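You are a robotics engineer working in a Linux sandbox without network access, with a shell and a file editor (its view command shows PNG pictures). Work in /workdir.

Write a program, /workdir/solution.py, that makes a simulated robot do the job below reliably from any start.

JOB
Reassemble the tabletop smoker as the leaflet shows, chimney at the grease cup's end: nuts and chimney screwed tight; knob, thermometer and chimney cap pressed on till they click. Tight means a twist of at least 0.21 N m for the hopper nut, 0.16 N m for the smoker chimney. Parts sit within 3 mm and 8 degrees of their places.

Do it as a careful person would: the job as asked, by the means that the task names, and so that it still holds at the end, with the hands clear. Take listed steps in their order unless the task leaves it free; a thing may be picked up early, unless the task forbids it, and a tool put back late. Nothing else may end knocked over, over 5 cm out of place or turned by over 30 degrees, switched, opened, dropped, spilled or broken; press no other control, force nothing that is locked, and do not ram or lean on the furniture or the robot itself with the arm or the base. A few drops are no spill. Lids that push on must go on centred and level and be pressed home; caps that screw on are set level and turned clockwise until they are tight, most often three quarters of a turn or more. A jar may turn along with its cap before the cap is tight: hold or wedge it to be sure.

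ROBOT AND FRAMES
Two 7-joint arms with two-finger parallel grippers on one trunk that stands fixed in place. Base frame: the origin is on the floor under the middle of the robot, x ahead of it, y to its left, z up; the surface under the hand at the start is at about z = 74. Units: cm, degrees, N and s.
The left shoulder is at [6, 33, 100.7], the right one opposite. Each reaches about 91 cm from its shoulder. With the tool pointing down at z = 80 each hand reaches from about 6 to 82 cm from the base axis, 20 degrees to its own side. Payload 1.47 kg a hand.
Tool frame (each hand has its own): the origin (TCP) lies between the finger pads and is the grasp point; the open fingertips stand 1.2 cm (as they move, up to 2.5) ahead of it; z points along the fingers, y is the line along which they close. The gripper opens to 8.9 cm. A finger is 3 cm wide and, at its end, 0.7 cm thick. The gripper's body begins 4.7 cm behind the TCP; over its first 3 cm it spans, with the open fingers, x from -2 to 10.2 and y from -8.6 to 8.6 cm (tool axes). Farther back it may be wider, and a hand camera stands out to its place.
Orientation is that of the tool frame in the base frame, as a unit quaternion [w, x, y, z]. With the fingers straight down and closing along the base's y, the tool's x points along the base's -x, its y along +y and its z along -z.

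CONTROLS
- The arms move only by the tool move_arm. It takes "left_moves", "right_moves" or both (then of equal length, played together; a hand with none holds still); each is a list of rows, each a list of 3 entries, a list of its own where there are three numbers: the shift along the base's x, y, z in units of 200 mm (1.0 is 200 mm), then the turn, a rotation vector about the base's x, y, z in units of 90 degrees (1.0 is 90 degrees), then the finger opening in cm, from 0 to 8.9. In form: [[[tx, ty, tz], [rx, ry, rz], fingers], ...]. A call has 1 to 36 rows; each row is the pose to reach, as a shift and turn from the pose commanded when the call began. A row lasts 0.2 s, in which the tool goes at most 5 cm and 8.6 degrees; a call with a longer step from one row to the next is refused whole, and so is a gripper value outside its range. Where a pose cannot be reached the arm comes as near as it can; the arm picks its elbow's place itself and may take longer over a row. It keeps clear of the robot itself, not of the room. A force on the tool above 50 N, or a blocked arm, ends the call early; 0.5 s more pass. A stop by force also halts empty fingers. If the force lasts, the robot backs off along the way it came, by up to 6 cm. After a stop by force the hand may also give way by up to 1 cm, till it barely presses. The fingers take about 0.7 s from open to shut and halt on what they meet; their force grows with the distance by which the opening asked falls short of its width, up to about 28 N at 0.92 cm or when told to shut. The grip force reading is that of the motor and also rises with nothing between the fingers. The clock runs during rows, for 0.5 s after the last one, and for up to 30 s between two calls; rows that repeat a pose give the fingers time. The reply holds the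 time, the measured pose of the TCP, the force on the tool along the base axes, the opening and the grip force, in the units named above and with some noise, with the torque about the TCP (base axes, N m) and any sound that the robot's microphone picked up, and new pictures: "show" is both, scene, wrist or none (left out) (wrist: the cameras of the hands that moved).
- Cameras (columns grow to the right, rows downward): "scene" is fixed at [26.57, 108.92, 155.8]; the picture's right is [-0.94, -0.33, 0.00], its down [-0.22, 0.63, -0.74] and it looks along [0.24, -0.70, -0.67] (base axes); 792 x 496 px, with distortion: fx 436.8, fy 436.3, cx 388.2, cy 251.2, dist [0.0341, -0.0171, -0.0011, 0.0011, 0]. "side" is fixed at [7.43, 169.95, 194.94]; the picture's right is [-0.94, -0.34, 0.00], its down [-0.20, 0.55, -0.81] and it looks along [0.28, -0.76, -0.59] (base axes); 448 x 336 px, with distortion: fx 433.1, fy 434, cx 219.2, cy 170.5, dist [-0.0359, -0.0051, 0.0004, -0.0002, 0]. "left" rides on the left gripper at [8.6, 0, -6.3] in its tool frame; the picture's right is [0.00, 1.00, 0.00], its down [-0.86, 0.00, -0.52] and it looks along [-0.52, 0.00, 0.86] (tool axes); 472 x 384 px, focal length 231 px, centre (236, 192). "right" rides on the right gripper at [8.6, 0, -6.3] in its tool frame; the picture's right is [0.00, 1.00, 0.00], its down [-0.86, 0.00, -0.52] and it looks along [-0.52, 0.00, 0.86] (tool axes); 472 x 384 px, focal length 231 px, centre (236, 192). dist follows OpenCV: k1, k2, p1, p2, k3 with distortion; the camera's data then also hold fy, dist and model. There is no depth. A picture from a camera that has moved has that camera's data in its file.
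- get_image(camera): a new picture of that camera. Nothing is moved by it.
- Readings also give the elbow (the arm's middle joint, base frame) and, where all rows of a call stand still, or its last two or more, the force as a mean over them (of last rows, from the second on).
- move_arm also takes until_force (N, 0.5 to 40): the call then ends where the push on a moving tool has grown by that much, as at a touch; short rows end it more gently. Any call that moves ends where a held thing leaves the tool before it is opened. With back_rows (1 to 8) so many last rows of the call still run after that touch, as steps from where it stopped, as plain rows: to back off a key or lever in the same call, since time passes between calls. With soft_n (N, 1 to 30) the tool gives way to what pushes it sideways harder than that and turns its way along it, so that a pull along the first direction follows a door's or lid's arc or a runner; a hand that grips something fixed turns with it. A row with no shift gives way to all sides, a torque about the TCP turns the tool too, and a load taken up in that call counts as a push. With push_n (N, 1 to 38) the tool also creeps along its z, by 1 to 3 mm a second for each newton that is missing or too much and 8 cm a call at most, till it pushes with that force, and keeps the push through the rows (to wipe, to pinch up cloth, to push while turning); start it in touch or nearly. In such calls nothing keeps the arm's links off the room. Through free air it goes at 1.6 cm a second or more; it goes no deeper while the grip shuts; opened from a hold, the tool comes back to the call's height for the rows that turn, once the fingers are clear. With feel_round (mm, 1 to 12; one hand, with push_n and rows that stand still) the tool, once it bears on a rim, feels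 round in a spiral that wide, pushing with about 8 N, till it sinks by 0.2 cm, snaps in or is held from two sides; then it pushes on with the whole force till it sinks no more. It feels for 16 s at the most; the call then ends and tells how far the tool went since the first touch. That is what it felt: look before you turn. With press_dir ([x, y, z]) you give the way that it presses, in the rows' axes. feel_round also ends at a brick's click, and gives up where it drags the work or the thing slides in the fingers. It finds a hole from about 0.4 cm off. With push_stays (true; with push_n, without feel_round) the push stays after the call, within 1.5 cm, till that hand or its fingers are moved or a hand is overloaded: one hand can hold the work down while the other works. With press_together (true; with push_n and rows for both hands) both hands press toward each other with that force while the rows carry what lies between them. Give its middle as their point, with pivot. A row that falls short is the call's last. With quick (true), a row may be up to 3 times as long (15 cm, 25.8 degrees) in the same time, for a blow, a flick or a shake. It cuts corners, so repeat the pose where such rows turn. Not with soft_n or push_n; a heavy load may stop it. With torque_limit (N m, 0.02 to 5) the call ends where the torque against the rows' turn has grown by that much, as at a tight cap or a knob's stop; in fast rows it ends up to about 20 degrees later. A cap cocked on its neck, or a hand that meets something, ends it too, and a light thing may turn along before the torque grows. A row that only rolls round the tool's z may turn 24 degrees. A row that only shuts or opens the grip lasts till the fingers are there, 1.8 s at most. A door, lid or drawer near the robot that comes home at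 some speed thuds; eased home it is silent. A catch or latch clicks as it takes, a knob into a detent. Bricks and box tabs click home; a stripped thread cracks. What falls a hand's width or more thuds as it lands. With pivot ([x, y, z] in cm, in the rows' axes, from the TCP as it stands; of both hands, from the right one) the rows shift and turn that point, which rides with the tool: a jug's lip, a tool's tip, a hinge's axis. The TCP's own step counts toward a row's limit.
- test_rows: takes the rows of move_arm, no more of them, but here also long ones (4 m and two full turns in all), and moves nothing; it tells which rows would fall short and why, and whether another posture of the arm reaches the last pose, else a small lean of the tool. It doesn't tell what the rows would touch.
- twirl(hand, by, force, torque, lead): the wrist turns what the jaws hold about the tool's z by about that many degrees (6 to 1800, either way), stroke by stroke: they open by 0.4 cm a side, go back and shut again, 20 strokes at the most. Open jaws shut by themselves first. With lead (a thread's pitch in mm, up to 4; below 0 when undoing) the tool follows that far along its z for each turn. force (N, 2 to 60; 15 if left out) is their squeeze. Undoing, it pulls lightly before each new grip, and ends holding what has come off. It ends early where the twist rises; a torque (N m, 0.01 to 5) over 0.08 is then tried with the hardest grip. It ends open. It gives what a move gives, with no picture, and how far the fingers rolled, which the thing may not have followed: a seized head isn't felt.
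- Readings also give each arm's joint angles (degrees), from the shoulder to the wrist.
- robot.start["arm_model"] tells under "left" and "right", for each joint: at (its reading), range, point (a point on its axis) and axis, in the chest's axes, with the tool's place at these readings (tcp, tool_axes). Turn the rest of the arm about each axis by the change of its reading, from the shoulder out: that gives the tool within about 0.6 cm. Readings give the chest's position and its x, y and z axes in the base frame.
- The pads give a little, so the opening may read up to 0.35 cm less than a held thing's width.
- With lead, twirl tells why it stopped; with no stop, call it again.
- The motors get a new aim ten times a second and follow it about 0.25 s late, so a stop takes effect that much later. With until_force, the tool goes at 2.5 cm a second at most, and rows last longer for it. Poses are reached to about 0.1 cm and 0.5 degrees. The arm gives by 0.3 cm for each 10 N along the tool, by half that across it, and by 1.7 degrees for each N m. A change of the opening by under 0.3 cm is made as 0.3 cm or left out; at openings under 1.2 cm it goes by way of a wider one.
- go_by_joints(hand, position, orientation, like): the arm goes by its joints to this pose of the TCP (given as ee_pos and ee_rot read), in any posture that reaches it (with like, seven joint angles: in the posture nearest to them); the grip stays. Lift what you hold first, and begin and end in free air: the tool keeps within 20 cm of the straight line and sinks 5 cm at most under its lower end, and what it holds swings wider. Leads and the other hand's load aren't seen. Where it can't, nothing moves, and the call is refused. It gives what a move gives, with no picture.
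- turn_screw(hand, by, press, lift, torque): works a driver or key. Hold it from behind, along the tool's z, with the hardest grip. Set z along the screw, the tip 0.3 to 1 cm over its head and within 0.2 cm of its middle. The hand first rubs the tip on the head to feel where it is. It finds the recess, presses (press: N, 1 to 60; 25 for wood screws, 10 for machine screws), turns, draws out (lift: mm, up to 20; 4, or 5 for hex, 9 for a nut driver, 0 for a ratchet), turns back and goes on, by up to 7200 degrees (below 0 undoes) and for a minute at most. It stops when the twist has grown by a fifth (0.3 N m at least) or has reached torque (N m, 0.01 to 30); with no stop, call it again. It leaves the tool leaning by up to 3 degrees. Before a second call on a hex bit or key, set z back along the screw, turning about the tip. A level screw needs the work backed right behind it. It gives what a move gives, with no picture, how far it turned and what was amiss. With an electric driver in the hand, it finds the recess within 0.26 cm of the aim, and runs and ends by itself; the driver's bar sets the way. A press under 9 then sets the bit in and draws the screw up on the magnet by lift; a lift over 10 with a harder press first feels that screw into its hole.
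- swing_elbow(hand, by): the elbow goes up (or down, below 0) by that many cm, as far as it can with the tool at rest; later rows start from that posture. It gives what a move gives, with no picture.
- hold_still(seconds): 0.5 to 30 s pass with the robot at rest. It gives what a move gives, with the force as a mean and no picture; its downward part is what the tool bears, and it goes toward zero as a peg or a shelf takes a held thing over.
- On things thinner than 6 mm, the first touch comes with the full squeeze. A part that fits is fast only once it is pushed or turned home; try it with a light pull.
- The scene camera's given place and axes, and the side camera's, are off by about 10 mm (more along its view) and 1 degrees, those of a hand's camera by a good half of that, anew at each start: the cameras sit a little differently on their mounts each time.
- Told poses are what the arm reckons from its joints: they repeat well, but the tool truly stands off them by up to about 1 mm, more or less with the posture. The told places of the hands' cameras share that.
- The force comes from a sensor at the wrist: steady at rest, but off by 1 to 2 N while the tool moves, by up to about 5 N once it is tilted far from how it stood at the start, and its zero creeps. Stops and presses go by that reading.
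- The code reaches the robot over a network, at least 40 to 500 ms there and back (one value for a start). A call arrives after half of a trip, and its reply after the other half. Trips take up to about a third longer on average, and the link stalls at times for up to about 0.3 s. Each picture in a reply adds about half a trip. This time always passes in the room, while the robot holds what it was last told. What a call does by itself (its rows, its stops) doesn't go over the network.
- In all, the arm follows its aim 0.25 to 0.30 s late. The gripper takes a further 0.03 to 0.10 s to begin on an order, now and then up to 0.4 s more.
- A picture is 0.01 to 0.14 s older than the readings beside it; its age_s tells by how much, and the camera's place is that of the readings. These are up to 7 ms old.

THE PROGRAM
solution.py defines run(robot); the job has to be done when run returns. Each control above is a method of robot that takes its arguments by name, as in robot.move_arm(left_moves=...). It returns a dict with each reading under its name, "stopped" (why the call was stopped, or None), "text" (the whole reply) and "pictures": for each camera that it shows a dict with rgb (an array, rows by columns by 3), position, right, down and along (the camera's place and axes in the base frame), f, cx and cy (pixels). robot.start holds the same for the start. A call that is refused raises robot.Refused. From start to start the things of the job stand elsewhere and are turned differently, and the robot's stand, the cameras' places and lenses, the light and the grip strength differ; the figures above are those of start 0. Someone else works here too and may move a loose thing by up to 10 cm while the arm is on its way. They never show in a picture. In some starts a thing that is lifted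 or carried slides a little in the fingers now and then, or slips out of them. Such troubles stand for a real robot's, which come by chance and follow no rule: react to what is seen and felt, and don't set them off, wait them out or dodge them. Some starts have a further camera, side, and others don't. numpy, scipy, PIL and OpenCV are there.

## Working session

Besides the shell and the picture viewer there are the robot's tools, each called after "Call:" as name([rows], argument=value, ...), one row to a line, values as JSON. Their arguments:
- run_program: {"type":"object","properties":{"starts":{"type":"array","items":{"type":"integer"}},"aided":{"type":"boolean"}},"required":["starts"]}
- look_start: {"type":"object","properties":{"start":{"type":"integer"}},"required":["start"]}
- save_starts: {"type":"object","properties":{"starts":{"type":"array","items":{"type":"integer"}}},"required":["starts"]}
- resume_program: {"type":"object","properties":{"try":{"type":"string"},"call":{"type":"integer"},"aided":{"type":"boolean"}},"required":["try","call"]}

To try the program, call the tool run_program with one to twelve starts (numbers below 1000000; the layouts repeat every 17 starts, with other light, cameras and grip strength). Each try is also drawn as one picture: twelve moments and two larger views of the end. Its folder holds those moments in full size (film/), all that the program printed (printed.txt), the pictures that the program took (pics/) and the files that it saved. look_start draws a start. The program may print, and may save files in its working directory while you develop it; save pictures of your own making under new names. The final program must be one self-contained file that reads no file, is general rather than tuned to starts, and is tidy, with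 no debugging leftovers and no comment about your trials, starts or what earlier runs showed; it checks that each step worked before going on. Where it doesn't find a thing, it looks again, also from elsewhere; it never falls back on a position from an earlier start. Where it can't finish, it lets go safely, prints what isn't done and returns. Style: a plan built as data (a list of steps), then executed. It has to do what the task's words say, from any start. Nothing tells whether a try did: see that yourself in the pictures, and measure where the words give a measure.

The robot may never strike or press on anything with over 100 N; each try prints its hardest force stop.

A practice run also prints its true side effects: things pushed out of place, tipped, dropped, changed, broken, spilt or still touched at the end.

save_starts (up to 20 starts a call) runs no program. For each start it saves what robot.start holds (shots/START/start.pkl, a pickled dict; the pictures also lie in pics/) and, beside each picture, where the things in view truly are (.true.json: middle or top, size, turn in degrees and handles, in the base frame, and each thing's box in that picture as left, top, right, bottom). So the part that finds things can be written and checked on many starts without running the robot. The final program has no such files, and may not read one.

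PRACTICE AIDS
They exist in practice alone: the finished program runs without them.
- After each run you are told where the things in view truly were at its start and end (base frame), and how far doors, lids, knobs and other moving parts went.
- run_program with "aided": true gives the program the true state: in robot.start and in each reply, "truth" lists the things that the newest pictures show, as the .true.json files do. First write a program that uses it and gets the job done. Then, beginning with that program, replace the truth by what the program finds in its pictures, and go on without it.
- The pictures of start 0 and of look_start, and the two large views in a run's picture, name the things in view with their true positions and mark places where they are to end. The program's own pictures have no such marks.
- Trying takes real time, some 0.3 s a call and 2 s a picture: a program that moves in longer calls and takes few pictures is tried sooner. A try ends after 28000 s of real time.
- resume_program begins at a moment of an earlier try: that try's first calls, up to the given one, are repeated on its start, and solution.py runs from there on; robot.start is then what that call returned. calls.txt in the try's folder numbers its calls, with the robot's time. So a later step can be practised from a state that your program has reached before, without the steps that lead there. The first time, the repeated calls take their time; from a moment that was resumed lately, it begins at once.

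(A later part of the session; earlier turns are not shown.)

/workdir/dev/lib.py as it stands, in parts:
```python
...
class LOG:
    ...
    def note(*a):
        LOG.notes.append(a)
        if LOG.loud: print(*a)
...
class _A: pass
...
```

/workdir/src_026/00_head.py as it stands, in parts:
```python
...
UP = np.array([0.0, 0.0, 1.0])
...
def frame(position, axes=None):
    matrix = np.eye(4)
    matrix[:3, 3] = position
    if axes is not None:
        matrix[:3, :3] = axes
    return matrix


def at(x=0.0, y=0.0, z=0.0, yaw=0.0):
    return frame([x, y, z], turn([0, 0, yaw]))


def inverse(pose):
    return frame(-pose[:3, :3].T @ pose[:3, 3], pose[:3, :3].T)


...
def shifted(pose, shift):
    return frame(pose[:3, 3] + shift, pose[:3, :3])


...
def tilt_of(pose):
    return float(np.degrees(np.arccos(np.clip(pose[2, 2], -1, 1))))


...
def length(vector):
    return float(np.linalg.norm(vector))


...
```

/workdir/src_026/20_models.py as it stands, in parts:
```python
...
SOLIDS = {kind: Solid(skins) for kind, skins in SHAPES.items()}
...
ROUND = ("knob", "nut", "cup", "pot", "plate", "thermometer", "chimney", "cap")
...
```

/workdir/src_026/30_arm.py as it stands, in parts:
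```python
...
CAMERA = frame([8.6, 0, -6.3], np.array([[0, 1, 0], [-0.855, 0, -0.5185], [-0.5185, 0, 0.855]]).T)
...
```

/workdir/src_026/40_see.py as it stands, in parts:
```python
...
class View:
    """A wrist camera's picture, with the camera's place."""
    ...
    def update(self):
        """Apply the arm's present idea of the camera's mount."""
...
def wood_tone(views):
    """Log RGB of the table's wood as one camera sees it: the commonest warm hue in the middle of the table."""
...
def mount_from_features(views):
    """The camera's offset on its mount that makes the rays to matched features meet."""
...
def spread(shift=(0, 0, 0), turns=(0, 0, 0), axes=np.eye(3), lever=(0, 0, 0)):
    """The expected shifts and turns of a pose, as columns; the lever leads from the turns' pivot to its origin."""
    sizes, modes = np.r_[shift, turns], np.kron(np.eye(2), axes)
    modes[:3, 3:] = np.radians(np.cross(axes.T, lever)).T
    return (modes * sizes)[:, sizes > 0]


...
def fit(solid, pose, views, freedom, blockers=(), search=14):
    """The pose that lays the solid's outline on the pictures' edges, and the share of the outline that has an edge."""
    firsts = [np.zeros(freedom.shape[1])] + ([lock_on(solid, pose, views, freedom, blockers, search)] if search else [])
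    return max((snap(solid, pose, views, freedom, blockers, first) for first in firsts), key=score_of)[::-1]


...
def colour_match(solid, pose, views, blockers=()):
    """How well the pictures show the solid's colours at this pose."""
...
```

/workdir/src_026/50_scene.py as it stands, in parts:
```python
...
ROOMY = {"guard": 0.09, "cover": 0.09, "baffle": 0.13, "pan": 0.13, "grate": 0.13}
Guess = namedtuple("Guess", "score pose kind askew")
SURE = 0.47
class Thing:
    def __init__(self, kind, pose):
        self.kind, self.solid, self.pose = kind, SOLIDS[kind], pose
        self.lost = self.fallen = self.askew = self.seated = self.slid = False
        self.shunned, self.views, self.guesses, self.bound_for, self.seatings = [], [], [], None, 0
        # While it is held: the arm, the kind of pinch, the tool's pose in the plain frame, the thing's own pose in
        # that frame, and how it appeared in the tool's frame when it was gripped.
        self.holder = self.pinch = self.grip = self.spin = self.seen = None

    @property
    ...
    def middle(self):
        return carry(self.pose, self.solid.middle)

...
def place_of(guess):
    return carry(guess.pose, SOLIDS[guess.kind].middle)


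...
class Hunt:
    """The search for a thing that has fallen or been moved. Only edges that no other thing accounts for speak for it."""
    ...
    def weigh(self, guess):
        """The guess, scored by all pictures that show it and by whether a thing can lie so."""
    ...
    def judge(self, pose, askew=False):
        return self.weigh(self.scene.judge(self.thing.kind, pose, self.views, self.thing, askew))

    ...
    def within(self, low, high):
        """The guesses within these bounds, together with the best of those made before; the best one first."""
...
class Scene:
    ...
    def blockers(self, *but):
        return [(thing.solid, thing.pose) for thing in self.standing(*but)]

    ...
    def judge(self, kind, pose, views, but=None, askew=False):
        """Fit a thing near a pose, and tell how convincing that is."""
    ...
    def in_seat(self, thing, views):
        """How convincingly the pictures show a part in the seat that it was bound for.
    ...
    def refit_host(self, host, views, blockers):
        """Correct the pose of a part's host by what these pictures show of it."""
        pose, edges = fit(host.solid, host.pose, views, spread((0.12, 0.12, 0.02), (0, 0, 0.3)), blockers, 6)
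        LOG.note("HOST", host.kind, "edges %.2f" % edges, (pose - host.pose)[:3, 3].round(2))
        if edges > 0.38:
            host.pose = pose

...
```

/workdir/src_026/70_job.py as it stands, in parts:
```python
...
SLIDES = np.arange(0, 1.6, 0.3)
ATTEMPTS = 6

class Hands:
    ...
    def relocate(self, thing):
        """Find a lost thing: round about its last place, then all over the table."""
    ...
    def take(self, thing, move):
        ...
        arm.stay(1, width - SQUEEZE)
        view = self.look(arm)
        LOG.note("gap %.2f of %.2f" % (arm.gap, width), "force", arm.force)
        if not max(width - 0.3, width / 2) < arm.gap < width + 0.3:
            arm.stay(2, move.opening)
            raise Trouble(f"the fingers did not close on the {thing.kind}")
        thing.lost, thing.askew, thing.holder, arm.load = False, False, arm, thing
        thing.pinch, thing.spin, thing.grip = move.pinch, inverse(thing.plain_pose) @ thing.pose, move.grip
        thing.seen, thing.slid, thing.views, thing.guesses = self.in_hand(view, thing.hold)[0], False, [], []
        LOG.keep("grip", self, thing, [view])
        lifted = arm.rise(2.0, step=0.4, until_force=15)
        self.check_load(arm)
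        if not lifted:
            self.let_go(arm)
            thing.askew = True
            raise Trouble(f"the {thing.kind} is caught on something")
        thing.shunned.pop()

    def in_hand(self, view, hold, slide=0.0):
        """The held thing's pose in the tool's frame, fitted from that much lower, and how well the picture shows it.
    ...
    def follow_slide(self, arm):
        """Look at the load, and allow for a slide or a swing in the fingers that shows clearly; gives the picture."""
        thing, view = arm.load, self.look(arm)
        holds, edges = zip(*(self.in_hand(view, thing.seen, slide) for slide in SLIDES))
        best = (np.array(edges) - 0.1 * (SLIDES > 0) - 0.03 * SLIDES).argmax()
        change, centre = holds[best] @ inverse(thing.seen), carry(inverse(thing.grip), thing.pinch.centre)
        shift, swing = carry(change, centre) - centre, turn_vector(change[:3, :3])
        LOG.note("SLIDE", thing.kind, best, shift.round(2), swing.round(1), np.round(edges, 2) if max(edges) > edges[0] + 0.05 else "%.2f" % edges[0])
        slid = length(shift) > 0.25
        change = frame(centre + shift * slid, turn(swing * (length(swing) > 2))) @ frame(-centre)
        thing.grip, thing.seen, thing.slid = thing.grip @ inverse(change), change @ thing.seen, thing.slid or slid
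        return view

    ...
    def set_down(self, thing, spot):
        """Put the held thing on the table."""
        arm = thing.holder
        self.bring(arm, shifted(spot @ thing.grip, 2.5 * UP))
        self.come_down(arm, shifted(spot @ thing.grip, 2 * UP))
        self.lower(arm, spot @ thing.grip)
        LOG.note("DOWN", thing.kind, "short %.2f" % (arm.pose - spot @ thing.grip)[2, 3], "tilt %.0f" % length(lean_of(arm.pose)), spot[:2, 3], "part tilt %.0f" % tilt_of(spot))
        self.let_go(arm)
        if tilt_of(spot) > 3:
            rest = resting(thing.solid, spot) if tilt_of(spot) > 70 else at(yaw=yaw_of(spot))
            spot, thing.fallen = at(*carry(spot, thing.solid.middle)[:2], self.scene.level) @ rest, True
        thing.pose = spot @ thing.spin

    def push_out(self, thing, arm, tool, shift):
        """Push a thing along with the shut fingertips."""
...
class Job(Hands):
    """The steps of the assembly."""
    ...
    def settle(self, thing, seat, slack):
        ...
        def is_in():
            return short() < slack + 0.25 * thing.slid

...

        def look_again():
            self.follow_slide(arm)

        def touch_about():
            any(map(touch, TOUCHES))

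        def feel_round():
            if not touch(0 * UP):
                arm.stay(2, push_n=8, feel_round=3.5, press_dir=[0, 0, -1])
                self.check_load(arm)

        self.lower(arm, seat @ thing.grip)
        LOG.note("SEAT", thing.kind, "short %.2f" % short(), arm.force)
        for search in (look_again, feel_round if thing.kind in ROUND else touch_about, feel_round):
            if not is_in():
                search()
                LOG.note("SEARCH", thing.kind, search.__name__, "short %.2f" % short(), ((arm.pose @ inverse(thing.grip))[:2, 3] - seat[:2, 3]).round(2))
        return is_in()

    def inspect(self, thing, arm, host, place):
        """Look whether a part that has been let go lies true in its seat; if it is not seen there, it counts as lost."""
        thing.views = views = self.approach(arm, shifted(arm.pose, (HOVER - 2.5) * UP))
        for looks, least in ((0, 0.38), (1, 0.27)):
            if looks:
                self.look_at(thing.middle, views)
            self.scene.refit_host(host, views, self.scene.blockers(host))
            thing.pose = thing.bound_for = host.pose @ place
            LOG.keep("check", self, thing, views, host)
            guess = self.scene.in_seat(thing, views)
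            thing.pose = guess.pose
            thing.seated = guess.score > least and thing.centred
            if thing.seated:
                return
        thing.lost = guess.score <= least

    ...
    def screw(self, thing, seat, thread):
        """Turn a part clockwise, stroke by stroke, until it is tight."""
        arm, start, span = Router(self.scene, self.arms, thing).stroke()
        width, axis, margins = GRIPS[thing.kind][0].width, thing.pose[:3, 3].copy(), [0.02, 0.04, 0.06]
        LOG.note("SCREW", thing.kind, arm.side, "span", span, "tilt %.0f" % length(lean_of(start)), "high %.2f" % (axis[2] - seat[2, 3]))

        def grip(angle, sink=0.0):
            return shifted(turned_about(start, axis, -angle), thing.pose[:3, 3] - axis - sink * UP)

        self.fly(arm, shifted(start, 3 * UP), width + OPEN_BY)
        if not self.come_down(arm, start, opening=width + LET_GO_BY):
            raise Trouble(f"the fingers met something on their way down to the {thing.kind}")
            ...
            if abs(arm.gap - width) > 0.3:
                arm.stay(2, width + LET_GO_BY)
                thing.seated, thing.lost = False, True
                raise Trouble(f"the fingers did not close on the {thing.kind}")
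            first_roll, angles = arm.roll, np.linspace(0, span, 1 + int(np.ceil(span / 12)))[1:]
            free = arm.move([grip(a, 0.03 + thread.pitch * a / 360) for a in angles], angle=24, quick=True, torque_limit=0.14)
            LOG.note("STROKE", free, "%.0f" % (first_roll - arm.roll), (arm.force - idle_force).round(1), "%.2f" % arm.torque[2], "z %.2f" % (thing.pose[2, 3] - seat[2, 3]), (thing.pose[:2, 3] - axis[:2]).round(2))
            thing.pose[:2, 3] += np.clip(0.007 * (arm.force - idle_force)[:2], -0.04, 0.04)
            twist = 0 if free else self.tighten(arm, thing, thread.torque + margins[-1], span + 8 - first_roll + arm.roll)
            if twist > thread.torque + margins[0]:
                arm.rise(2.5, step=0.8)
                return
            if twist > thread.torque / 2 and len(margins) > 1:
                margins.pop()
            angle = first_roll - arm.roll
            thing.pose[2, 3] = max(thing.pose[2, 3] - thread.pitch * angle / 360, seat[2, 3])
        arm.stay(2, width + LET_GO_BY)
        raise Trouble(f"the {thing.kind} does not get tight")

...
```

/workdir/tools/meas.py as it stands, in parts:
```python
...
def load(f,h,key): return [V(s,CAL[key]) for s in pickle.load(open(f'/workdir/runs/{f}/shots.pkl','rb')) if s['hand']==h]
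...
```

View /workdir/v/m.png

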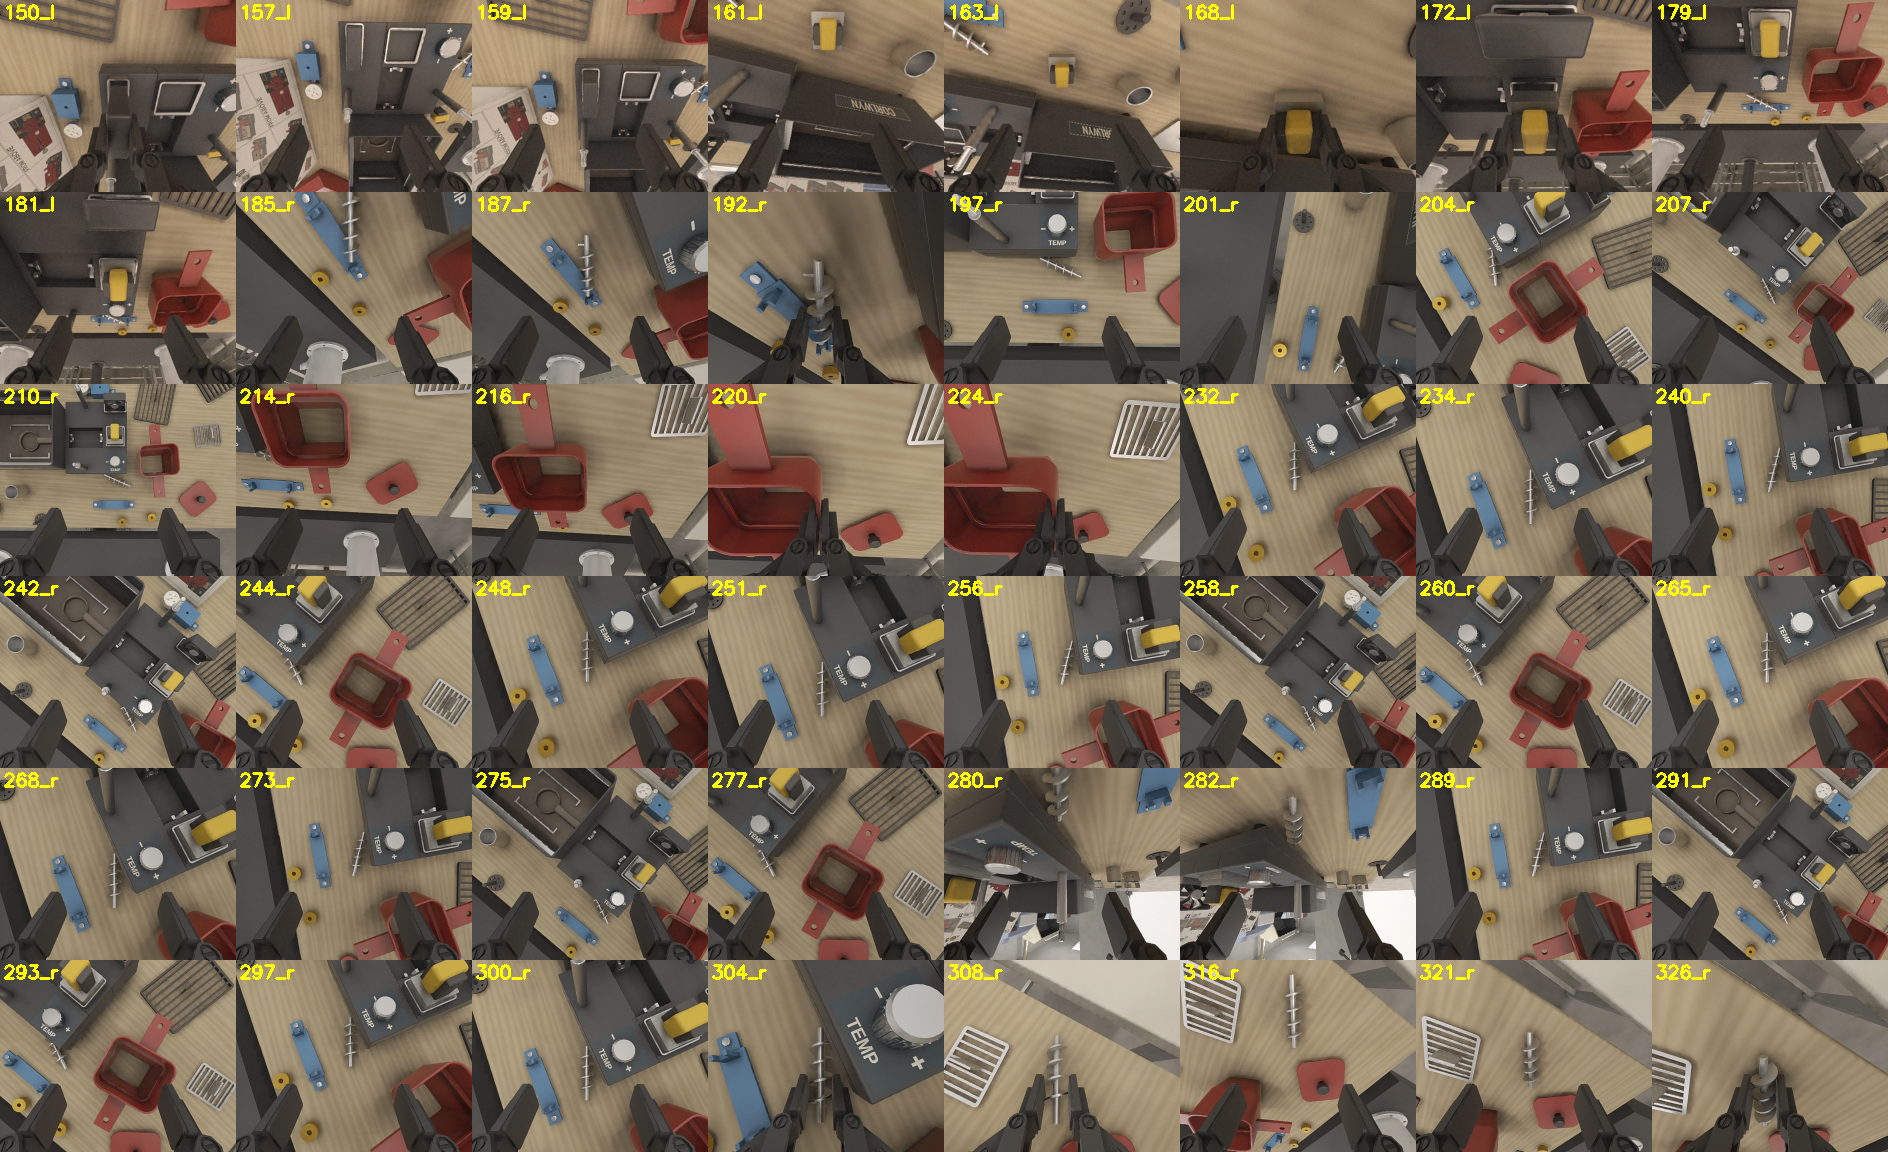

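```bash
cd /workdir && export OMP_NUM_THREADS=1 OPENBLAS_NUM_THREADS=1 && cat >> dev/lib.py <<'E'
def picview(run,n,arm,gap=8.88):
    f=f'/workdir/runs/{run}/pics/{n:03d}_{arm.side}'; c=json.load(open(f+'.json')); v=View.__new__(View); v.arm=arm; v.gap=gap
    v.told=frame(c['position'],Rotation.from_matrix(np.array([c[k] for k in('right','down','along')]).T).as_matrix()); v.tool=v.told@inverse(CAMERA)
    v.focal=c['f']; v.centre=np.array([c['cx'],c['cy']])-.5; v.rgb=cv2.imread(f+'.png')[...,::-1].copy(); v.update(); return v
def picarm(run,side):
    a=_A(); a.side=side; a.mount=np.eye(4); ns=sorted(int(f.split('/')[-1].split('_')[0]) for f in glob.glob(f'/workdir/runs/{run}/pics/*_{side}.png'))[1:10]
    vs=[picview(run,n,a) for n in ns]; a.mount=mount_from_features(vs)
    for v in vs: v.update()
    a.wood=wood_tone(vs); return a
E
cat > dev/z2.py <<'E'
from dev.lib import *
R='026_start127'; a=picarm(R,'right'); S=SOLIDS['motor']; sm=at(60,14,74,-90)
sc=Scene(); sc.things=[Thing('smoker',sm),Thing('motor',at(37.8,1,74,-56))]; t=sc.things[1]
g=picview(R,152,a,4.0); p=sc.judge('motor',t.pose,[picview(R,n,a) for n in(145,148)],t); print(p.score)
pose=p.pose
for _ in range(2): pose,e=fit(S,pose,[g],spread((.06,.06,.1)),[])
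hold=inverse(g.tool)@pose; print('grip',e,colour_match(S,pose,[g]))
for n in(157,161):
    v=picview(R,n,a,4.0); out=[]
    for sl in SLIDES:
        pose=shifted(v.tool@hold,-sl*UP)
        for _ in range(2): pose,e=fit(S,pose,[v],spread((.06,.06,.1)),sc.blockers(t))
        out.append((round(e,2),round(colour_match(S,pose,[v]),2)))
    print(n,out)
vs=[picview(R,n,a) for n in(192,194,196)]; sc.refit_host(sc.things[0],vs,[]); t.bound_for=sc.things[0].pose@at(28.3,0,7)
for k in(2,3):
    gs=sc.in_seat(t,vs[:k]); print(gs.score,Hunt(sc,t,vs[:k]).weigh(gs).score,colour_match(S,gs.pose,vs[:k]))
sc.table=np.array([[25,-65],[110,-65],[110,75],[25,75]],np.float32); t.pose=t.bound_for; t.lost=True
sc.things+=[Thing('knob',sm@at(28.3,-7.3,7)),Thing('fan',sm@at(28.3,8.2,7))]
gs=Hunt(sc,t,vs).within(t.middle[:2]-12,t.middle[:2]+12)
for x in gs[:4]: print(round(x.score,2),place_of(x).round(1),round(tilt_of(x.pose)),x.askew)
E
python -m dev.z2; grep -h "SLIDE" runs/02[23]_start*/log.txt | python -c "
import sys,re,collections
S=collections.defaultdict(list)
for l in sys.stdin:
    k=l.split()[2]; m=re.findall(r'\[([^\]]*)\]',l)
    v=max(map(float,m[2].split())) if len(m)>2 else float(l.split()[-1]); S[k].append(v)
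for k,v in S.items(): print(k,len(v),sorted(v)[:6])"
```

```text
0.6359426871200111
grip 0.5147627816764788 0.6941625817485279
157 [(0.22, 0.53), (0.23, 0.57), (0.23, 0.58), (0.2, 0.59), (0.31, 0.61), (0.36, 0.58)]
161 [(0.18, 0.58), (0.24, 0.55), (0.23, 0.57), (0.19, 0.59), (0.28, 0.62), (0.26, 0.59)]
0.3119407339765124 0.1564270790238043 0.6234944086508146
0.29786974868763816 0.14305733067481 0.5848183891806057
0.54 [ 56.8 -14.3  83.9] 79 True
0.54 [ 56.8 -14.3  83.9] 79 True
0.54 [ 56.8 -14.3  83.8] 78 True
0.53 [ 56.8 -14.3  83.9] 79 True
thermometer 44 [0.38, 0.38, 0.38, 0.44, 0.45, 0.51]
knob 34 [0.62, 0.62, 0.62, 0.63, 0.63, 0.65]
fan 26 [0.47, 0.49, 0.51, 0.54, 0.54, 0.55]
motor 27 [0.46, 0.49, 0.52, 0.52, 0.53, 0.53]
auger 33 [0.0, 0.0, 0.0, 0.23, 0.35, 0.42]
hopper 23 [0.39, 0.46, 0.48, 0.49, 0.49, 0.5]
nut 62 [0.51, 0.56, 0.62, 0.64, 0.64, 0.65]
guard 24 [0.53, 0.6, 0.62, 0.63, 0.64, 0.64]
cover 29 [0.23, 0.33, 0.35, 0.39, 0.43, 0.5]
cup 23 [0.43, 0.43, 0.46, 0.48, 0.56, 0.6]
pot 30 [0.45, 0.47, 0.49, 0.5, 0.53, 0.53]
plate 22 [0.39, 0.43, 0.44, 0.46, 0.48, 0.55]
baffle 23 [0.54, 0.54, 0.56, 0.57, 0.57, 0.58]
pan 25 [0.49, 0.49, 0.51, 0.52, 0.65, 0.65]
grate 50 [0.54, 0.56, 0.56, 0.58, 0.59, 0.6]
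hood 35 [0.17, 0.18, 0.57, 0.58, 0.61, 0.64]
chimney 48 [0.41, 0.41, 0.45, 0.46, 0.47, 0.5]
cap 25 [0.49, 0.5, 0.5, 0.51, 0.52, 0.52]
```

```bash
cd /workdir && python - <<'E'
from tools.ed import *
sub('50_scene.py','''        self.lost = self.fallen = self.askew = self.seated = self.slid = False
''','''        self.lost = self.fallen = self.askew = self.seated = self.slid = self.swung = False
''')
sub('50_scene.py','''        # that frame, and how it appeared in the tool's frame when it was gripped.
        self.holder = self.pinch = self.grip = self.spin = self.seen = None
''','''        # that frame, and where and how clearly it appeared in the tool's frame when it was gripped.
        self.holder = self.pinch = self.grip = self.spin = self.seen = self.clearness = None
''')
sub('50_scene.py','''Guess = namedtuple(''','''# Parts that hardly stand out against their seats, and the score from which they count as seen there.
FAINT = {"plate": 0.27}
Guess = namedtuple(''')
sub('70_job.py','''        thing.seen, thing.slid, thing.views, thing.guesses = self.in_hand(view, thing.hold)[0], False, [], []
''','''        thing.seen, thing.clearness = self.in_hand(view, thing.hold)
        thing.slid, thing.swung, thing.views, thing.guesses = False, False, [], []
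''')
sub('70_job.py','''        """Look at the load, and allow for a slide or a swing in the fingers that shows clearly; gives the picture."""
''','''        """Look at the load, and allow for a slide or a swing in the fingers that shows clearly; gives the picture.
        A load that is no longer made out has swung too far for that."""
''')
sub('70_job.py','''        slid = length(shift) > 0.25
''','''        slid, thing.swung = length(shift) > 0.25, edges[best] < 0.55 * thing.clearness
        LOG.note("SWUNG" * int(thing.swung), "ratio %.2f" % (edges[best] / (thing.clearness + 1e-3)))
''')
sub('70_job.py','''        thing.pose = spot @ thing.spin

''','''        thing.pose, thing.lost = spot @ thing.spin, thing.swung
        if thing.lost:
            self.relocate(thing)

''')
sub('70_job.py','''        def look_again():
            self.follow_slide(arm)

''','')
sub('70_job.py','''        for search in (look_again, feel_round if thing.kind in ROUND else touch_about, feel_round):
            if not is_in():
''','''        if not is_in():
            self.follow_slide(arm)
        for search in (feel_round if thing.kind in ROUND else touch_about, feel_round):
            if not is_in() and not thing.swung:
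''')
sub('70_job.py','''((0, 0.38), (1, 0.27))''','''((0, 0.38), (1, FAINT.get(thing.kind, 0.36)))''')
sub('70_job.py','ATTEMPTS = 6','ATTEMPTS = 8')
E
cat > dev/upto.py <<'E'
_inst=Job.install
def _install(self,step,thing):
    if step.kind in ('knob','fan','motor','auger','hopper','nut'): _inst(self,step,thing)
Job.install=_install
E
sh build.sh dev/upto.py; grep -h -B3 -A6 "SLIDE \(hood\|cover\).* 0\.\(17\|18\|23\)$" runs/02[23]_start*/log.txt | grep '^#' | cut -c1-200 | head -30
```

```text
# SYNC [-0.14 -0.07 -0.77] [ 0.7  0.3 -0.1]
# SLIDE cover 0 [0.01 0.02 0.11] [0.  2.7 0. ] 0.23
# DOWN cover short 0.15 tilt 1 [ 54. -33.] part tilt 0
# SYNC [0.08 0.02 0.45] [ 0.  -0.2 -0.2]
# SLIDE hood 0 [ 0.03 -0.01  0.02] [-1.5  1.  -2.4] 0.17
# HOST smoker edges 0.00 [0. 0. 0.]
# SEAT hood short 5.26 [-2.3  0.6 -4.5]
# SLIDE hood 0 [-0.1   0.05  0.1 ] [-5.7  2.3 -8.9] 0.18
# SEARCH hood look_again short 5.43 [1.81 0.5 ]
# TOUCH [0.18 0.  ] 5.64
```

Call:
run_program(starts=[126,127], aided=true)

```text
start 126: the program ran to its end; ended at 818 s after 358 calls; force stops 0; side effects: none; picture: runs/027_start126/film.png
truly, at the start (base frame, cm): pellet auger middle [33.5, -13.5, 76.0], turned -90.0 degrees; auger motor middle [35.9, 2.6, 76.3], turned -43.0 degrees; draft fan middle [39.0, 32.4, 76.8], turned -19.0 degrees; small pellet hopper middle [49.7, -26.6, 78.5], turned -97.0 degrees; hopper guard middle [56.9, -51.1, 75.2], turned -135.0 degrees; hopper cover middle [44.4, -42.7, 75.5], turned -89.0 degrees; fire pot middle [29.5, 28.8, 75.8], turned 48.0 degrees; burn plate middle [39.9, -13.6, 76.0], turned 95.0 degrees; heat baffle middle [34.9, 42.0, 77.1], turned -91.0 degrees; small drip pan middle [54.6, 52.7, 74.9], turned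 -88.0 degrees; half grate middle [76.3, -28.2, 75.2], turned -97.0 degrees; half grate middle [82.4, -47.7, 75.2], turned -19.0 degrees; grease cup middle [37.4, 15.7, 76.4], turned 157.0 degrees; smoker hood middle [80.1, 47.9, 79.5], turned -177.0 degrees; control knob middle [38.1, -52.5, 74.9], turned -78.0 degrees; hopper nut middle [29.8, -22.3, 74.7], turned 133.0 degrees
truly, at the end (base frame, cm): pellet auger middle [55.0, -5.4, 79.9], turned -90.0 degrees; auger motor middle [55.1, -14.2, 83.3], turned 90.0 degrees; draft fan middle [63.2, -14.3, 83.8], turned -90.0 degrees; small pellet hopper middle [55.1, -5.5, 85.9], turned -90.0 degrees; hopper guard middle [56.9, -51.1, 75.2], turned -135.0 degrees; hopper cover middle [44.4, -42.7, 75.5], turned -89.0 degrees; fire pot middle [29.5, 28.8, 75.8], turned 48.0 degrees; burn plate middle [39.9, -13.6, 76.0], turned 95.0 degrees; heat baffle middle [34.9, 42.0, 77.1], turned -91.0 degrees; small drip pan middle [54.6, 52.7, 74.9], turned -88.0 degrees; half grate middle [76.3, -28.3, 75.2], turned -96.0 degrees; half grate middle [82.4, -47.7, 75.2], turned -19.0 degrees; grease cup middle [37.4, 15.7, 76.4], turned 157.0 degrees; smoker hood middle [80.1, 47.9, 79.5], turned -177.0 degrees; control knob middle [47.7, -14.3, 81.9], turned 3.0 degrees; hopper nut middle [64.2, -5.5, 89.2], turned 88.0 degrees
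Trying again: the nut slipped out of the fingers.
Trying again: the nut slipped out of the fingers.
Trying again: the nut slipped out of the fingers.
The smoker is assembled.
real 1278 cpu 119

start 127: the program ran to its end; ended at 663 s after 270 calls; force stops 0; side effects: none; picture: runs/027_start127/film.png
truly, at the start (base frame, cm): pellet auger middle [35.1, -10.7, 75.5], turned 175.0 degrees; auger motor middle [37.8, 1.0, 76.3], turned -56.0 degrees; draft fan middle [44.6, -17.4, 76.8], turned -11.0 degrees; small pellet hopper middle [53.5, -27.0, 78.5], turned -90.0 degrees; hopper guard middle [61.6, -40.8, 75.2], turned 89.0 degrees; hopper cover middle [49.4, -41.5, 75.5], turned -65.0 degrees; fire pot middle [40.8, 29.8, 75.8], turned 94.0 degrees; burn plate middle [31.3, 14.6, 76.0], turned 71.0 degrees; heat baffle middle [39.1, 44.0, 77.1], turned 14.0 degrees; small drip pan middle [57.7, 50.3, 74.9], turned -82.0 degrees; half grate middle [77.6, -26.7, 75.2], turned -94.0 degrees; half grate middle [80.1, -46.0, 75.2], turned -40.0 degrees; grease cup middle [39.7, 20.6, 76.4], turned -107.0 degrees; smoker hood middle [84.2, 49.8, 79.5], turned -173.0 degrees; control knob middle [50.0, -55.4, 74.9], turned -96.0 degrees; hopper nut middle [35.1, -27.0, 74.7], turned -42.0 degrees
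truly, at the end (base frame, cm): pellet auger middle [60.0, -5.5, 79.9], turned -90.0 degrees; auger motor middle [59.9, -14.4, 83.3], turned -90.0 degrees; draft fan middle [68.2, -14.2, 83.8], turned 90.0 degrees; small pellet hopper middle [59.9, -5.5, 85.9], turned -90.0 degrees; hopper guard middle [61.6, -40.8, 75.2], turned 89.0 degrees; hopper cover middle [49.4, -41.5, 75.5], turned -65.0 degrees; fire pot middle [40.8, 29.8, 75.8], turned 94.0 degrees; burn plate middle [31.3, 14.6, 76.0], turned 71.0 degrees; heat baffle middle [39.1, 44.0, 77.1], turned 14.0 degrees; small drip pan middle [57.7, 50.3, 74.9], turned -82.0 degrees; half grate middle [77.6, -26.7, 75.2], turned -94.0 degrees; half grate middle [80.1, -46.0, 75.2], turned -40.0 degrees; grease cup middle [39.7, 20.6, 76.4], turned -107.0 degrees; smoker hood middle [84.2, 49.8, 79.5], turned -173.0 degrees; hopper nut middle [69.2, -5.5, 89.2], turned -73.0 degrees; hopper nut middle [50.8, -5.5, 89.2], turned -74.0 degrees
The smoker is assembled.
real 1029 cpu 85
```

```bash
cd /workdir && grep '^#' runs/027_start126/log.txt | grep -A400 "take nut" | cut -c1-150 | grep -v "HOST\|SYNC" | head -130; grep '^#' runs/027_start127/log.txt | grep -A14 "take motor" | cut -c1-150;  grep -h "ratio" runs/027_start12*/log.txt | tr '\n' ' '
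```

```text
# take nut right tilt 0 cost 1.5
# REFINE nut score 0.78 moved [ 0.02 -0.04 -0.02] at [ 29.86 -22.35  74.63] tilt 0
# gap 2.88 of 2.90 force [-0.12 -0.57  0.19]
# TROUBLE the nut slipped out of the fingers
# FIND nut 0.79 [ 60.6 -23.2  74.7] 0 False
# take nut right tilt 8 cost 3.9
# REFINE nut score 0.75 moved [ 0.04 -0.04 -0.01] at [ 60.59 -23.2   74.7 ] tilt 0
# gap 2.83 of 2.90 force [ 0.09 -0.46  0.6 ]
# TROUBLE the nut slipped out of the fingers
# FIND nut 0.62 [ 66.5 -23.3  74.7] 180 False
# take nut right tilt 60 cost 39.5
# REFINE nut score 0.60 moved [ 0.03 -0.01  0.  ] at [ 66.55 -23.35  74.71] tilt 180
# gap 2.88 of 2.90 force [-0.57  0.89  3.41]
# TROUBLE the nut slipped out of the fingers
# FIND nut 0.57 [ 66.5 -23.3  74.7] 180 False
# take nut right tilt 20 cost 46.8
# REFINE nut score 0.60 moved [-0.17 -0.02  0.14] at [ 66.54 -23.33  74.88] tilt 163
# take nut right tilt 7 cost 36.2
# REFINE nut score 0.62 moved [-0.04  0.03 -0.08] at [ 66.5  -23.3   74.79] tilt 163
# gap 2.88 of 2.90 force [0.64 0.79 3.2 ]
# SLIDE nut 0 [-0.16  0.03 -0.08] [ 0. -0. -0.] 0.54
#  ratio 1.00
# DOWN nut short 0.02 tilt 60 [ 58.1205621  -33.68374165] part tilt 100
# take nut right tilt 10 cost 15.6
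# REFINE nut score 0.65 moved [ 0.13 -0.38 -0.2 ] at [ 58.16 -33.36  75.43] tilt 90
# take nut right tilt 0 cost 14.0
# REFINE nut score 0.61 moved [-0.01 -0.04 -0.04] at [ 58.14 -33.41  75.38] tilt 90
# gap 2.88 of 2.90 force [ 0.14 -0.61  0.45]
# SLIDE nut 0 [-0.17 -0.07  0.01] [ 0. -0.  0.] 0.83
#  ratio 1.08
# DOWN nut short 0.04 tilt 60 [ 57.6475 -33.    ] part tilt 30
# take nut right tilt 0 cost 1.5
# REFINE nut score 0.75 moved [-0.5   0.02  0.  ] at [ 57.5  -32.98  74.65] tilt 0
# gap 2.88 of 2.90 force [ 0.12 -0.84  0.31]
# SLIDE nut 0 [-0.01  0.04  0.03] [-0.  0. -0.] 0.75
#  ratio 0.91
# SEAT nut short 0.86 [ 0.2 -0.6  0.5]
# SCREW nut right span 160 tilt 0 high 0.86
# STROKE True 160 [-3.1 -3.1  1. ] 0.04 z 0.86 [0. 0.]
# STROKE True 160 [-4.  -1.4  2.1] 0.04 z 0.80 [-0.02 -0.02]
# STROKE True 160 [-2.4 -1.3  0.4] 0.04 z 0.75 [-0.05 -0.03]
# STROKE True 160 [-0.3  0.1  2.6] 0.01 z 0.69 [-0.07 -0.04]
# STROKE True 161 [-0.4  0.3  2.8] 0.02 z 0.64 [-0.07 -0.04]
# STROKE True 161 [-0.3 -0.4  2.8] -0.01 z 0.58 [-0.07 -0.04]
# STROKE True 160 [-0.3 -0.1  2.8] 0.03 z 0.53 [-0.07 -0.04]
# STROKE True 160 [-0.2 -0.3  0.2] 0.04 z 0.47 [-0.07 -0.04]
# STROKE True 160 [-0.2 -0.1  0.2] -0.01 z 0.42 [-0.08 -0.05]
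# STROKE True 160 [-0.9 -1.   0.2] -0.01 z 0.36 [-0.08 -0.05]
# STROKE True 160 [-1.6 -0.1  0.1] 0.00 z 0.30 [-0.08 -0.05]
# STROKE True 160 [-0.5 -0.1  2.4] -0.02 z 0.25 [-0.09 -0.05]
# STROKE True 160 [-0.7 -0.   0.1] 0.00 z 0.19 [-0.1  -0.06]
# STROKE False 86 [0.1 0.5 1.2] -0.12 z 0.14 [-0.1  -0.06]
# CREEP 0.14
# CREEP 0.14
# CREEP 0.18
# CREEP 0.25
# CREEP 0.27
# CREEP 0.29
# TWIST 0.28
# take nut right tilt 0 cost 1.3
# REFINE nut score 0.80 moved [ 0.02 -0.01  0.01] at [ 29.64 -38.46  74.66] tilt 0
# gap 2.88 of 2.90 force [ 0.27 -0.88  0.3 ]
# SLIDE nut 0 [-0.02  0.07  0.04] [-0.  0.  0.] 0.82
#  ratio 1.04
# SEAT nut short 0.75 [ 0.2 -0.6  0.4]
# SCREW nut right span 160 tilt 0 high 0.75
# STROKE True 160 [-0.5 -0.6  3. ] 0.04 z 0.75 [0. 0.]
# STROKE True 160 [-0.2 -0.5  0.1] 0.01 z 0.69 [-0. -0.]
# STROKE True 160 [-3.7 -0.9  0.7] 0.03 z 0.64 [-0.   -0.01]
# STROKE True 160 [-0.3 -0.1  0.1] -0.01 z 0.58 [-0.03 -0.01]
# STROKE True 160 [ 0.1 -0.2  2.7] 0.04 z 0.53 [-0.03 -0.02]
# STROKE True 160 [ 0.  -0.7  2.7] 0.04 z 0.47 [-0.03 -0.02]
# STROKE True 160 [-0.3 -0.2  3. ] 0.01 z 0.42 [-0.03 -0.02]
# STROKE True 160 [ 0.  -0.   2.7] 0.04 z 0.36 [-0.03 -0.02]
# STROKE True 160 [ 0.1 -0.3  3. ] 0.04 z 0.30 [-0.03 -0.02]
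# STROKE True 160 [ 0.  -0.   2.9] 0.03 z 0.25 [-0.03 -0.03]
# STROKE True 160 [0.4 0.4 0.1] 0.03 z 0.19 [-0.03 -0.03]
# STROKE True 160 [-0.1  0.1  0.3] -0.01 z 0.14 [-0.03 -0.02]
# STROKE True 160 [-0.2 -0.1  2.9] 0.04 z 0.08 [-0.03 -0.02]
# STROKE False 93 [0.4 0.4 0.3] -0.14 z 0.03 [-0.03 -0.02]
# CREEP 0.16
# CREEP 0.12
# CREEP 0.18
# CREEP 0.20
# CREEP 0.28
# TWIST 0.27
# take motor right tilt 0 cost 0.4
# REFINE motor score 0.60 moved [ 0.01 -0.02 -0.04] at [37.79  1.05 76.19] tilt 0
# gap 4.00 of 4.00 force [ 0.56 -0.4   0.77]
# SLIDE motor 0 [ 0.02  0.03 -0.03] [ 0.  0. -0.] 0.61
#  ratio 1.18
# HOST smoker edges 0.50 [-0.01 -0.04  0.01]
# SEAT motor short -0.07 [ 0.1  0.1 -2.1]
# HOST smoker edges 0.63 [-0.01 -0.    0.  ]
# CHECK motor 0.60 [-0.01  0.02  0.  ] [ 0.   0.  -0.2]
# take auger right tilt 4 cost 2.3
# REFINE auger score 0.56 moved [-0.03 -0.06 -0.03] at [ 35.1  -10.75  75.41] tilt 64
# gap 2.45 of 2.48 force [-0.11  0.03  0.28]
# SLIDE auger 0 [ 0.07 -0.04  0.01] [ 0. -0. -0.] 0.59
#  ratio 1.01
# HOST smoker edges 0.51 [0.01 0.05 0.01]
#  ratio 1.02 #  ratio 0.96 #  ratio 0.81 #  ratio 0.99 #  ratio 0.96 #  ratio 0.94 #  ratio 1.00 #  ratio 1.08 #  ratio 0.91 #  ratio 1.04 #  ratio 1.24 #  ratio 1.03 #  ratio 0.78 #  ratio 1.18 #  ratio 1.01 #  ratio 0.87 #  ratio 0.95 #  ratio 1.02 
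```

```bash
cd /workdir && python - <<'E'
import numpy as np
L=[l.split() for l in open('runs/026_start126/calls.txt')]
t=np.array([float(l[1]) for l in L]); d=np.diff(t)
print('first nut'); print(' '.join('%.1f'%x for x in d[180:232]))
print('second'); 
for a in range(234,720,40): print(a,' '.join('%.1f'%x for x in d[a:a+40]))
E
```

```text
first nut
3.2 3.4 3.2 3.4 3.2 3.4 3.2 3.4 3.4 3.4 3.2 3.4 3.2 2.5 1.6 1.0 1.1 1.4 1.4 2.9 1.0 1.1 1.0 1.5 3.4 1.2 1.0 1.6 5.4 0.8 1.0 4.5 1.2 1.4 2.4 1.6 2.0 1.3 1.8 3.4 3.1 3.8 3.3 3.4 3.4 3.4 3.2 3.4 3.2 3.4 3.1 3.4
second
234 3.2 3.4 3.2 3.4 3.2 3.4 3.2 3.3 3.2 3.4 3.4 2.6 1.4 1.0 1.2 1.2 1.1 1.2 1.2 1.2 1.2 1.2 1.1 1.2 1.2 1.2 1.4 3.0 0.9 1.4 0.9 1.2 1.2 1.2 1.2 1.4 1.8 0.8 1.4 1.0
274 1.2 1.2 1.2 1.2 1.4 1.8 1.2 1.4 0.9 1.2 1.2 1.2 1.2 1.2 1.2 1.2 1.1 1.4 2.2 0.9 1.4 0.9 1.2 1.2 1.2 1.2 1.4 1.7 0.9 1.4 1.0 1.2 1.2 1.1 1.3 1.3 1.8 0.9 1.4 1.0
314 1.2 1.2 1.2 1.2 1.4 1.7 0.9 1.4 1.0 1.2 1.1 1.2 2.0 2.1 1.8 0.9 1.4 1.0 1.1 1.2 1.2 1.2 1.4 1.8 0.9 1.3 1.0 1.2 1.2 2.0 1.3 2.2 1.8 1.3 1.4 1.0 1.2 1.2 1.1 1.2
354 1.2 1.2 1.2 1.4 2.0 0.8 1.4 1.0 1.2 1.2 1.2 1.2 1.4 1.8 0.8 1.4 1.0 1.2 1.2 1.1 1.2 1.2 1.4 1.0 1.8 1.2 1.6 2.0 1.2 1.8 0.8 1.4 1.0 1.2 1.1 2.0 2.0 2.1 1.8 0.9
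394 1.4 1.0 1.2 1.2 1.1 1.3 1.4 1.8 0.9 1.3 1.0 1.2 1.2 1.2 1.2 1.3 2.0 0.9 1.4 1.0 1.2 1.2 1.2 1.1 2.0 2.2 1.8 0.8 1.4 1.0 1.2 1.2 1.2 1.2 1.4 1.9 0.9 1.4 1.2 1.1
434 1.2 1.2 1.3 1.2 1.3 1.8 0.9 1.4 1.0 1.1 1.2 1.2 1.2 2.0 2.1 1.9 0.8 1.4 1.0 1.1 1.2 1.2 1.2 1.2 1.4 1.8 0.8 1.6 1.0 1.2 1.2 1.9 2.0 2.1 2.0 0.9 1.4 1.0 1.2 1.2
474 1.2 1.1 1.2 1.2 1.4 1.8 0.9 1.4 1.0 1.2 1.2 1.1 1.2 1.4 1.8 0.8 1.4 1.0 1.2 1.2 1.2 1.1 1.2 1.2 1.4 1.8 0.8 1.4 1.0 1.2 1.2 1.2 1.9 2.3 1.8 0.9 1.4 1.0 1.2 1.2
514 1.9 1.2 2.2 1.8 0.8 1.4 1.0 1.2 1.1 1.2 1.2 1.2 1.4 1.8 0.8 1.4 1.0 1.2 1.2 1.2 1.2 1.2 1.1 1.4 1.8 0.9 1.4 1.0 1.1 2.1 1.9 1.2 1.2 1.2 2.1 1.8 0.9 1.4 1.0 1.2
554 1.2 1.2 1.3 1.4 1.8 0.8 1.4 1.0 1.1 1.2 1.3 1.1 1.2 1.2 1.4 1.8 0.8 1.4 1.0 1.2 1.9 1.2 1.2 1.2 2.1 1.8 0.8 1.4 1.0 1.2 1.3 1.2 1.2 1.2 1.6 1.8 0.8 1.4 1.0 1.2
594 1.2 1.9 1.2 1.2 1.3 2.2 1.8 0.8 1.4 1.0 1.4 1.2 1.3 2.0 2.1 1.8 0.8 1.4 1.0 1.2 1.2 1.2 1.2 1.2 1.1 1.4 1.8 0.8 1.4 1.0 1.2 1.2 1.3 1.3 1.2 1.2 1.4 1.8 0.8 1.4
634 1.0 1.2 1.2 1.1 1.2 1.2 1.2 1.4 1.0 1.8 1.2 1.6 2.0 1.1 1.8 0.9 1.4 1.0 1.2 1.2 1.2 1.1 1.2 1.2 1.4 1.8 0.8 1.4 1.0 1.1 1.2 1.2 1.2 1.2 1.2 1.4 1.7 0.9 1.4 1.0
674 1.2 1.2 1.9 1.3 1.2 1.2 2.2 1.8 0.8 1.6 1.0 1.2 1.4 1.3 3.2 1.1 1.1 0.9 1.7 3.3 1.0 1.0 2.0 5.9 0.8 1.0 9.0 1.2 1.4 1.8 1.0 1.9 1.7 3.6 1.8 1.1 1.0 1.5 3.4 1.0
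714 0.9 1.7 4.1 1.0 2.1 4.3 1.2 1.4 1.6 1.0 1.2 1.0 4.0 2.1 1.8 1.1 1.0 1.7 3.5 1.0 1.0 1.7 4.6 4.8 1.0 1.3 5.7 1.2 1.4 1.5 0.9 1.2 1.0 4.0 1.0 1.4 1.0 2.4 3.4 1.0
```

```bash
cd /workdir && python - <<'E'
import glob,re
for f in sorted(glob.glob('runs/02[2345]_start*/log.txt')+glob.glob('runs/019_start*/log.txt')):
    L=[l.strip()[2:120] for l in open(f) if l.startswith('#') and not re.match('# (HOST|SYNC|SLIDE|gap)',l)]
    for i,l in enumerate(L):
        m=re.match(r'CHECK (\w+) ([\d.]+)',l)
        if m and m[1]!='plate' and .265<float(m[2])<.40:
            print(f[5:18],'|',L[i-1][:46],'|',l[:44],'|',L[i+1][:46] if i+1<len(L) else '')
E
python - <<'E'
import sys; sys.path.insert(0,'/workdir')
from tools.ed import *
sub('70_job.py','''thing.pose[:3, 3].copy(), [0.02, 0.04, 0.06]''','''thing.pose[:3, 3].copy(), list(MARGINS)''')
sub('70_job.py','''thread.torque + margins[-1], span''','''thread.torque + margins[0], span''')
sub('70_job.py','''            if twist > thread.torque + margins[0]:''','''            if twist > thread.torque + min(MARGINS):''')
sub('70_job.py','''            if twist > thread.torque / 2 and len(margins) > 1:
                margins.pop()
''','''            if twist > thread.torque / 2:
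                margins.append(margins.pop(0))
''')
sub('70_job.py','''ATTEMPTS = 8
''','''# By how much the twist is to exceed what is asked; where one margin does not lead to a sure reading, the next is tried.
MARGINS = (0.06, 0.1, 0.04, 0.13, 0.02)
ATTEMPTS = 8
''')
E
```

```text
019_start69/l | SWEEP motor left [41.71957344 15.33896002 77.0 | CHECK motor 0.29 [-0.37  0.67  0.  ] [ 0.    | FIND motor 0.49 [40.7  6.  76.2] 97 False
019_start73/l | SEAT fan short -0.03 [0.3 0.  0.3] | CHECK fan 0.35 [-0.09 -0.16  0.  ] [ 0.   0. | CHECK fan 0.42 [-0.08 -0.17  0.  ] [ 0.   0.  
019_start78/l | TROUBLE the cup slipped out of the fingers | CHECK cup 0.30 [-0.7  -0.03  0.  ] [0. 0. 0. | FIND cup 0.42 [30.4 25.1 76.2] 90 False
023_start103/ | TROUBLE the cover slipped out of the fingers | CHECK cover 0.31 [-0.15 -0.14  0.  ] [0. 0.  | FIND cover 0.67 [ 47.8 -24.3  75.6] 0 False
023_start92/l | SEARCH auger feel_round short 0.03 [ 0.03 -0.2 | CHECK auger 0.38 [ 0.11 -0.44  0.37] [ 8.6 - | CHECK auger 0.44 [ 0.13 -0.22  0.45] [ 8.4 -0.
025_start107/ | TRUTH ('cover', [43.0, -18.8, 75.5], 80.0, 0) | CHECK cover 0.28 [-0.08 -0.18  0.  ] [ 0.    | FIND cover 0.67 [ 43.1 -18.8  75.6] 0 False
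025_start108/ | CONFIRM 0.49 -> 0.51 [54.1  9.2 80.7] 7 | CHECK baffle 0.38 [-0.67  0.28  0.  ] [0.  0 | FIND baffle 0.51 [54.1  9.2 80.7] 7 True
025_start110/ | TRUTH ('pot', [55.3, 15.9, 79.6], 67.0, 7) | CHECK pot 0.28 [ 0.02 -0.29  0.  ] [0. 0. 0. | FIND pot 0.68 [55.3 16.  79.6] 7 True
025_start110/ | TRUTH ('baffle', [39.6, 42.7, 77.1], 3.0, 0) | CHECK baffle 0.30 [-0.52  0.2   0.  ] [0. 0. | FIND baffle 0.56 [39.6 42.7 77.1] 0 False
025_start110/ | TRUTH ('hood', [60.6, 14.1, 92.6], -90.0, 2) | CHECK hood 0.36 [0.6  0.34 0.  ] [-0.   0.   | CHECK hood 0.39 [0.64 0.31 0.  ] [-0.   0.  -0
025_start110/ | CHECK hood 0.36 [0.6  0.34 0.  ] [-0.   0.  -0 | CHECK hood 0.39 [0.64 0.31 0.  ] [-0.   0.   | CHECK hood 0.39 [0.59 0.06 0.  ] [-0.   0.  -0
025_start110/ | CHECK hood 0.39 [0.64 0.31 0.  ] [-0.   0.  -0 | CHECK hood 0.39 [0.59 0.06 0.  ] [-0.   0.   | FIND hood 0.56 [60.6 14.1 92.7] 2 True
025_start115/ | CONFIRM 0.47 -> 0.50 [23.4 -3.1 75. ] 90 | CHECK fan 0.29 [-0.31  0.09  0.  ] [ 0.  0.  | FIND fan 0.5 [23.4 -3.1 75. ] 90 False
```

```bash
cd /workdir && cat > tools/last.py <<'E'
"""python tools/last.py RUN starts: the last wrist pictures that show the thermometer, the nuts and the cap"""
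import sys,glob,json,cv2,numpy as np
P={0:(60,19),1:(55,14),2:(65,19),3:(65,9),4:(55,14),5:(50,19),6:(55,9),7:(55,14),8:(60,14),9:(55,14),10:(55,19),11:(60,9),12:(70,19),13:(50,19),14:(50,9),15:(55,9),16:(65,4)}
rows=[]
for s in sys.argv[2:]:
    x,y=P[int(s)%17]; ims=[]
    fs=sorted(glob.glob(f'runs/{sys.argv[1]}_start{s}/pics/*.png'),key=lambda f:-int(f.split('/')[-1].split('_')[0]))
    for p,size,lim in (((x-1.2,y-8.8,94.5),4.5,60),((x+9.2,y-19.5,89.5),2.6,24),((x-9.2,y-19.5,89.5),2.6,24),((x+1.2,y+9.2,98),7,60)):
        o=np.zeros((150,150,3),np.uint8)
        for f in fs[:-4]:
            c=json.load(open(f[:-3]+'json')); v=np.array(p)-c['position']; z=v@c['along']
            if z<3 or np.linalg.norm(v)>lim: continue
            u=c['cx']+c['f']*(v@c['right'])/z; w=c['cy']+c['f']*(v@c['down'])/z
            if not(25<u<447 and 15<w<(215 if lim<50 else 330)): continue
            k=75*z/c['f']/size; o=cv2.warpAffine(cv2.imread(f),np.array([[k,0,75-k*u],[0,k,75-k*w]]),(150,150),flags=cv2.INTER_CUBIC)
            o=(255*(o/255.)**.8).astype(np.uint8); cv2.putText(o,f.split('/')[-1].split('_')[0],(100,145),0,.45,(0,255,255),1); break
        ims.append(o)
    cv2.putText(ims[0],s,(2,16),0,.6,(0,255,0),2); rows.append(np.hstack(ims))
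while len(rows)%3: rows.append(rows[0]*0)
cv2.imwrite('v/last.png',np.vstack([np.hstack(rows[i:i+3]) for i in range(0,len(rows),3)]))
E
python tools/last.py 026 116 117 118 119 120 121 122 123 124 125 126 127
```

```text
(no output)
```

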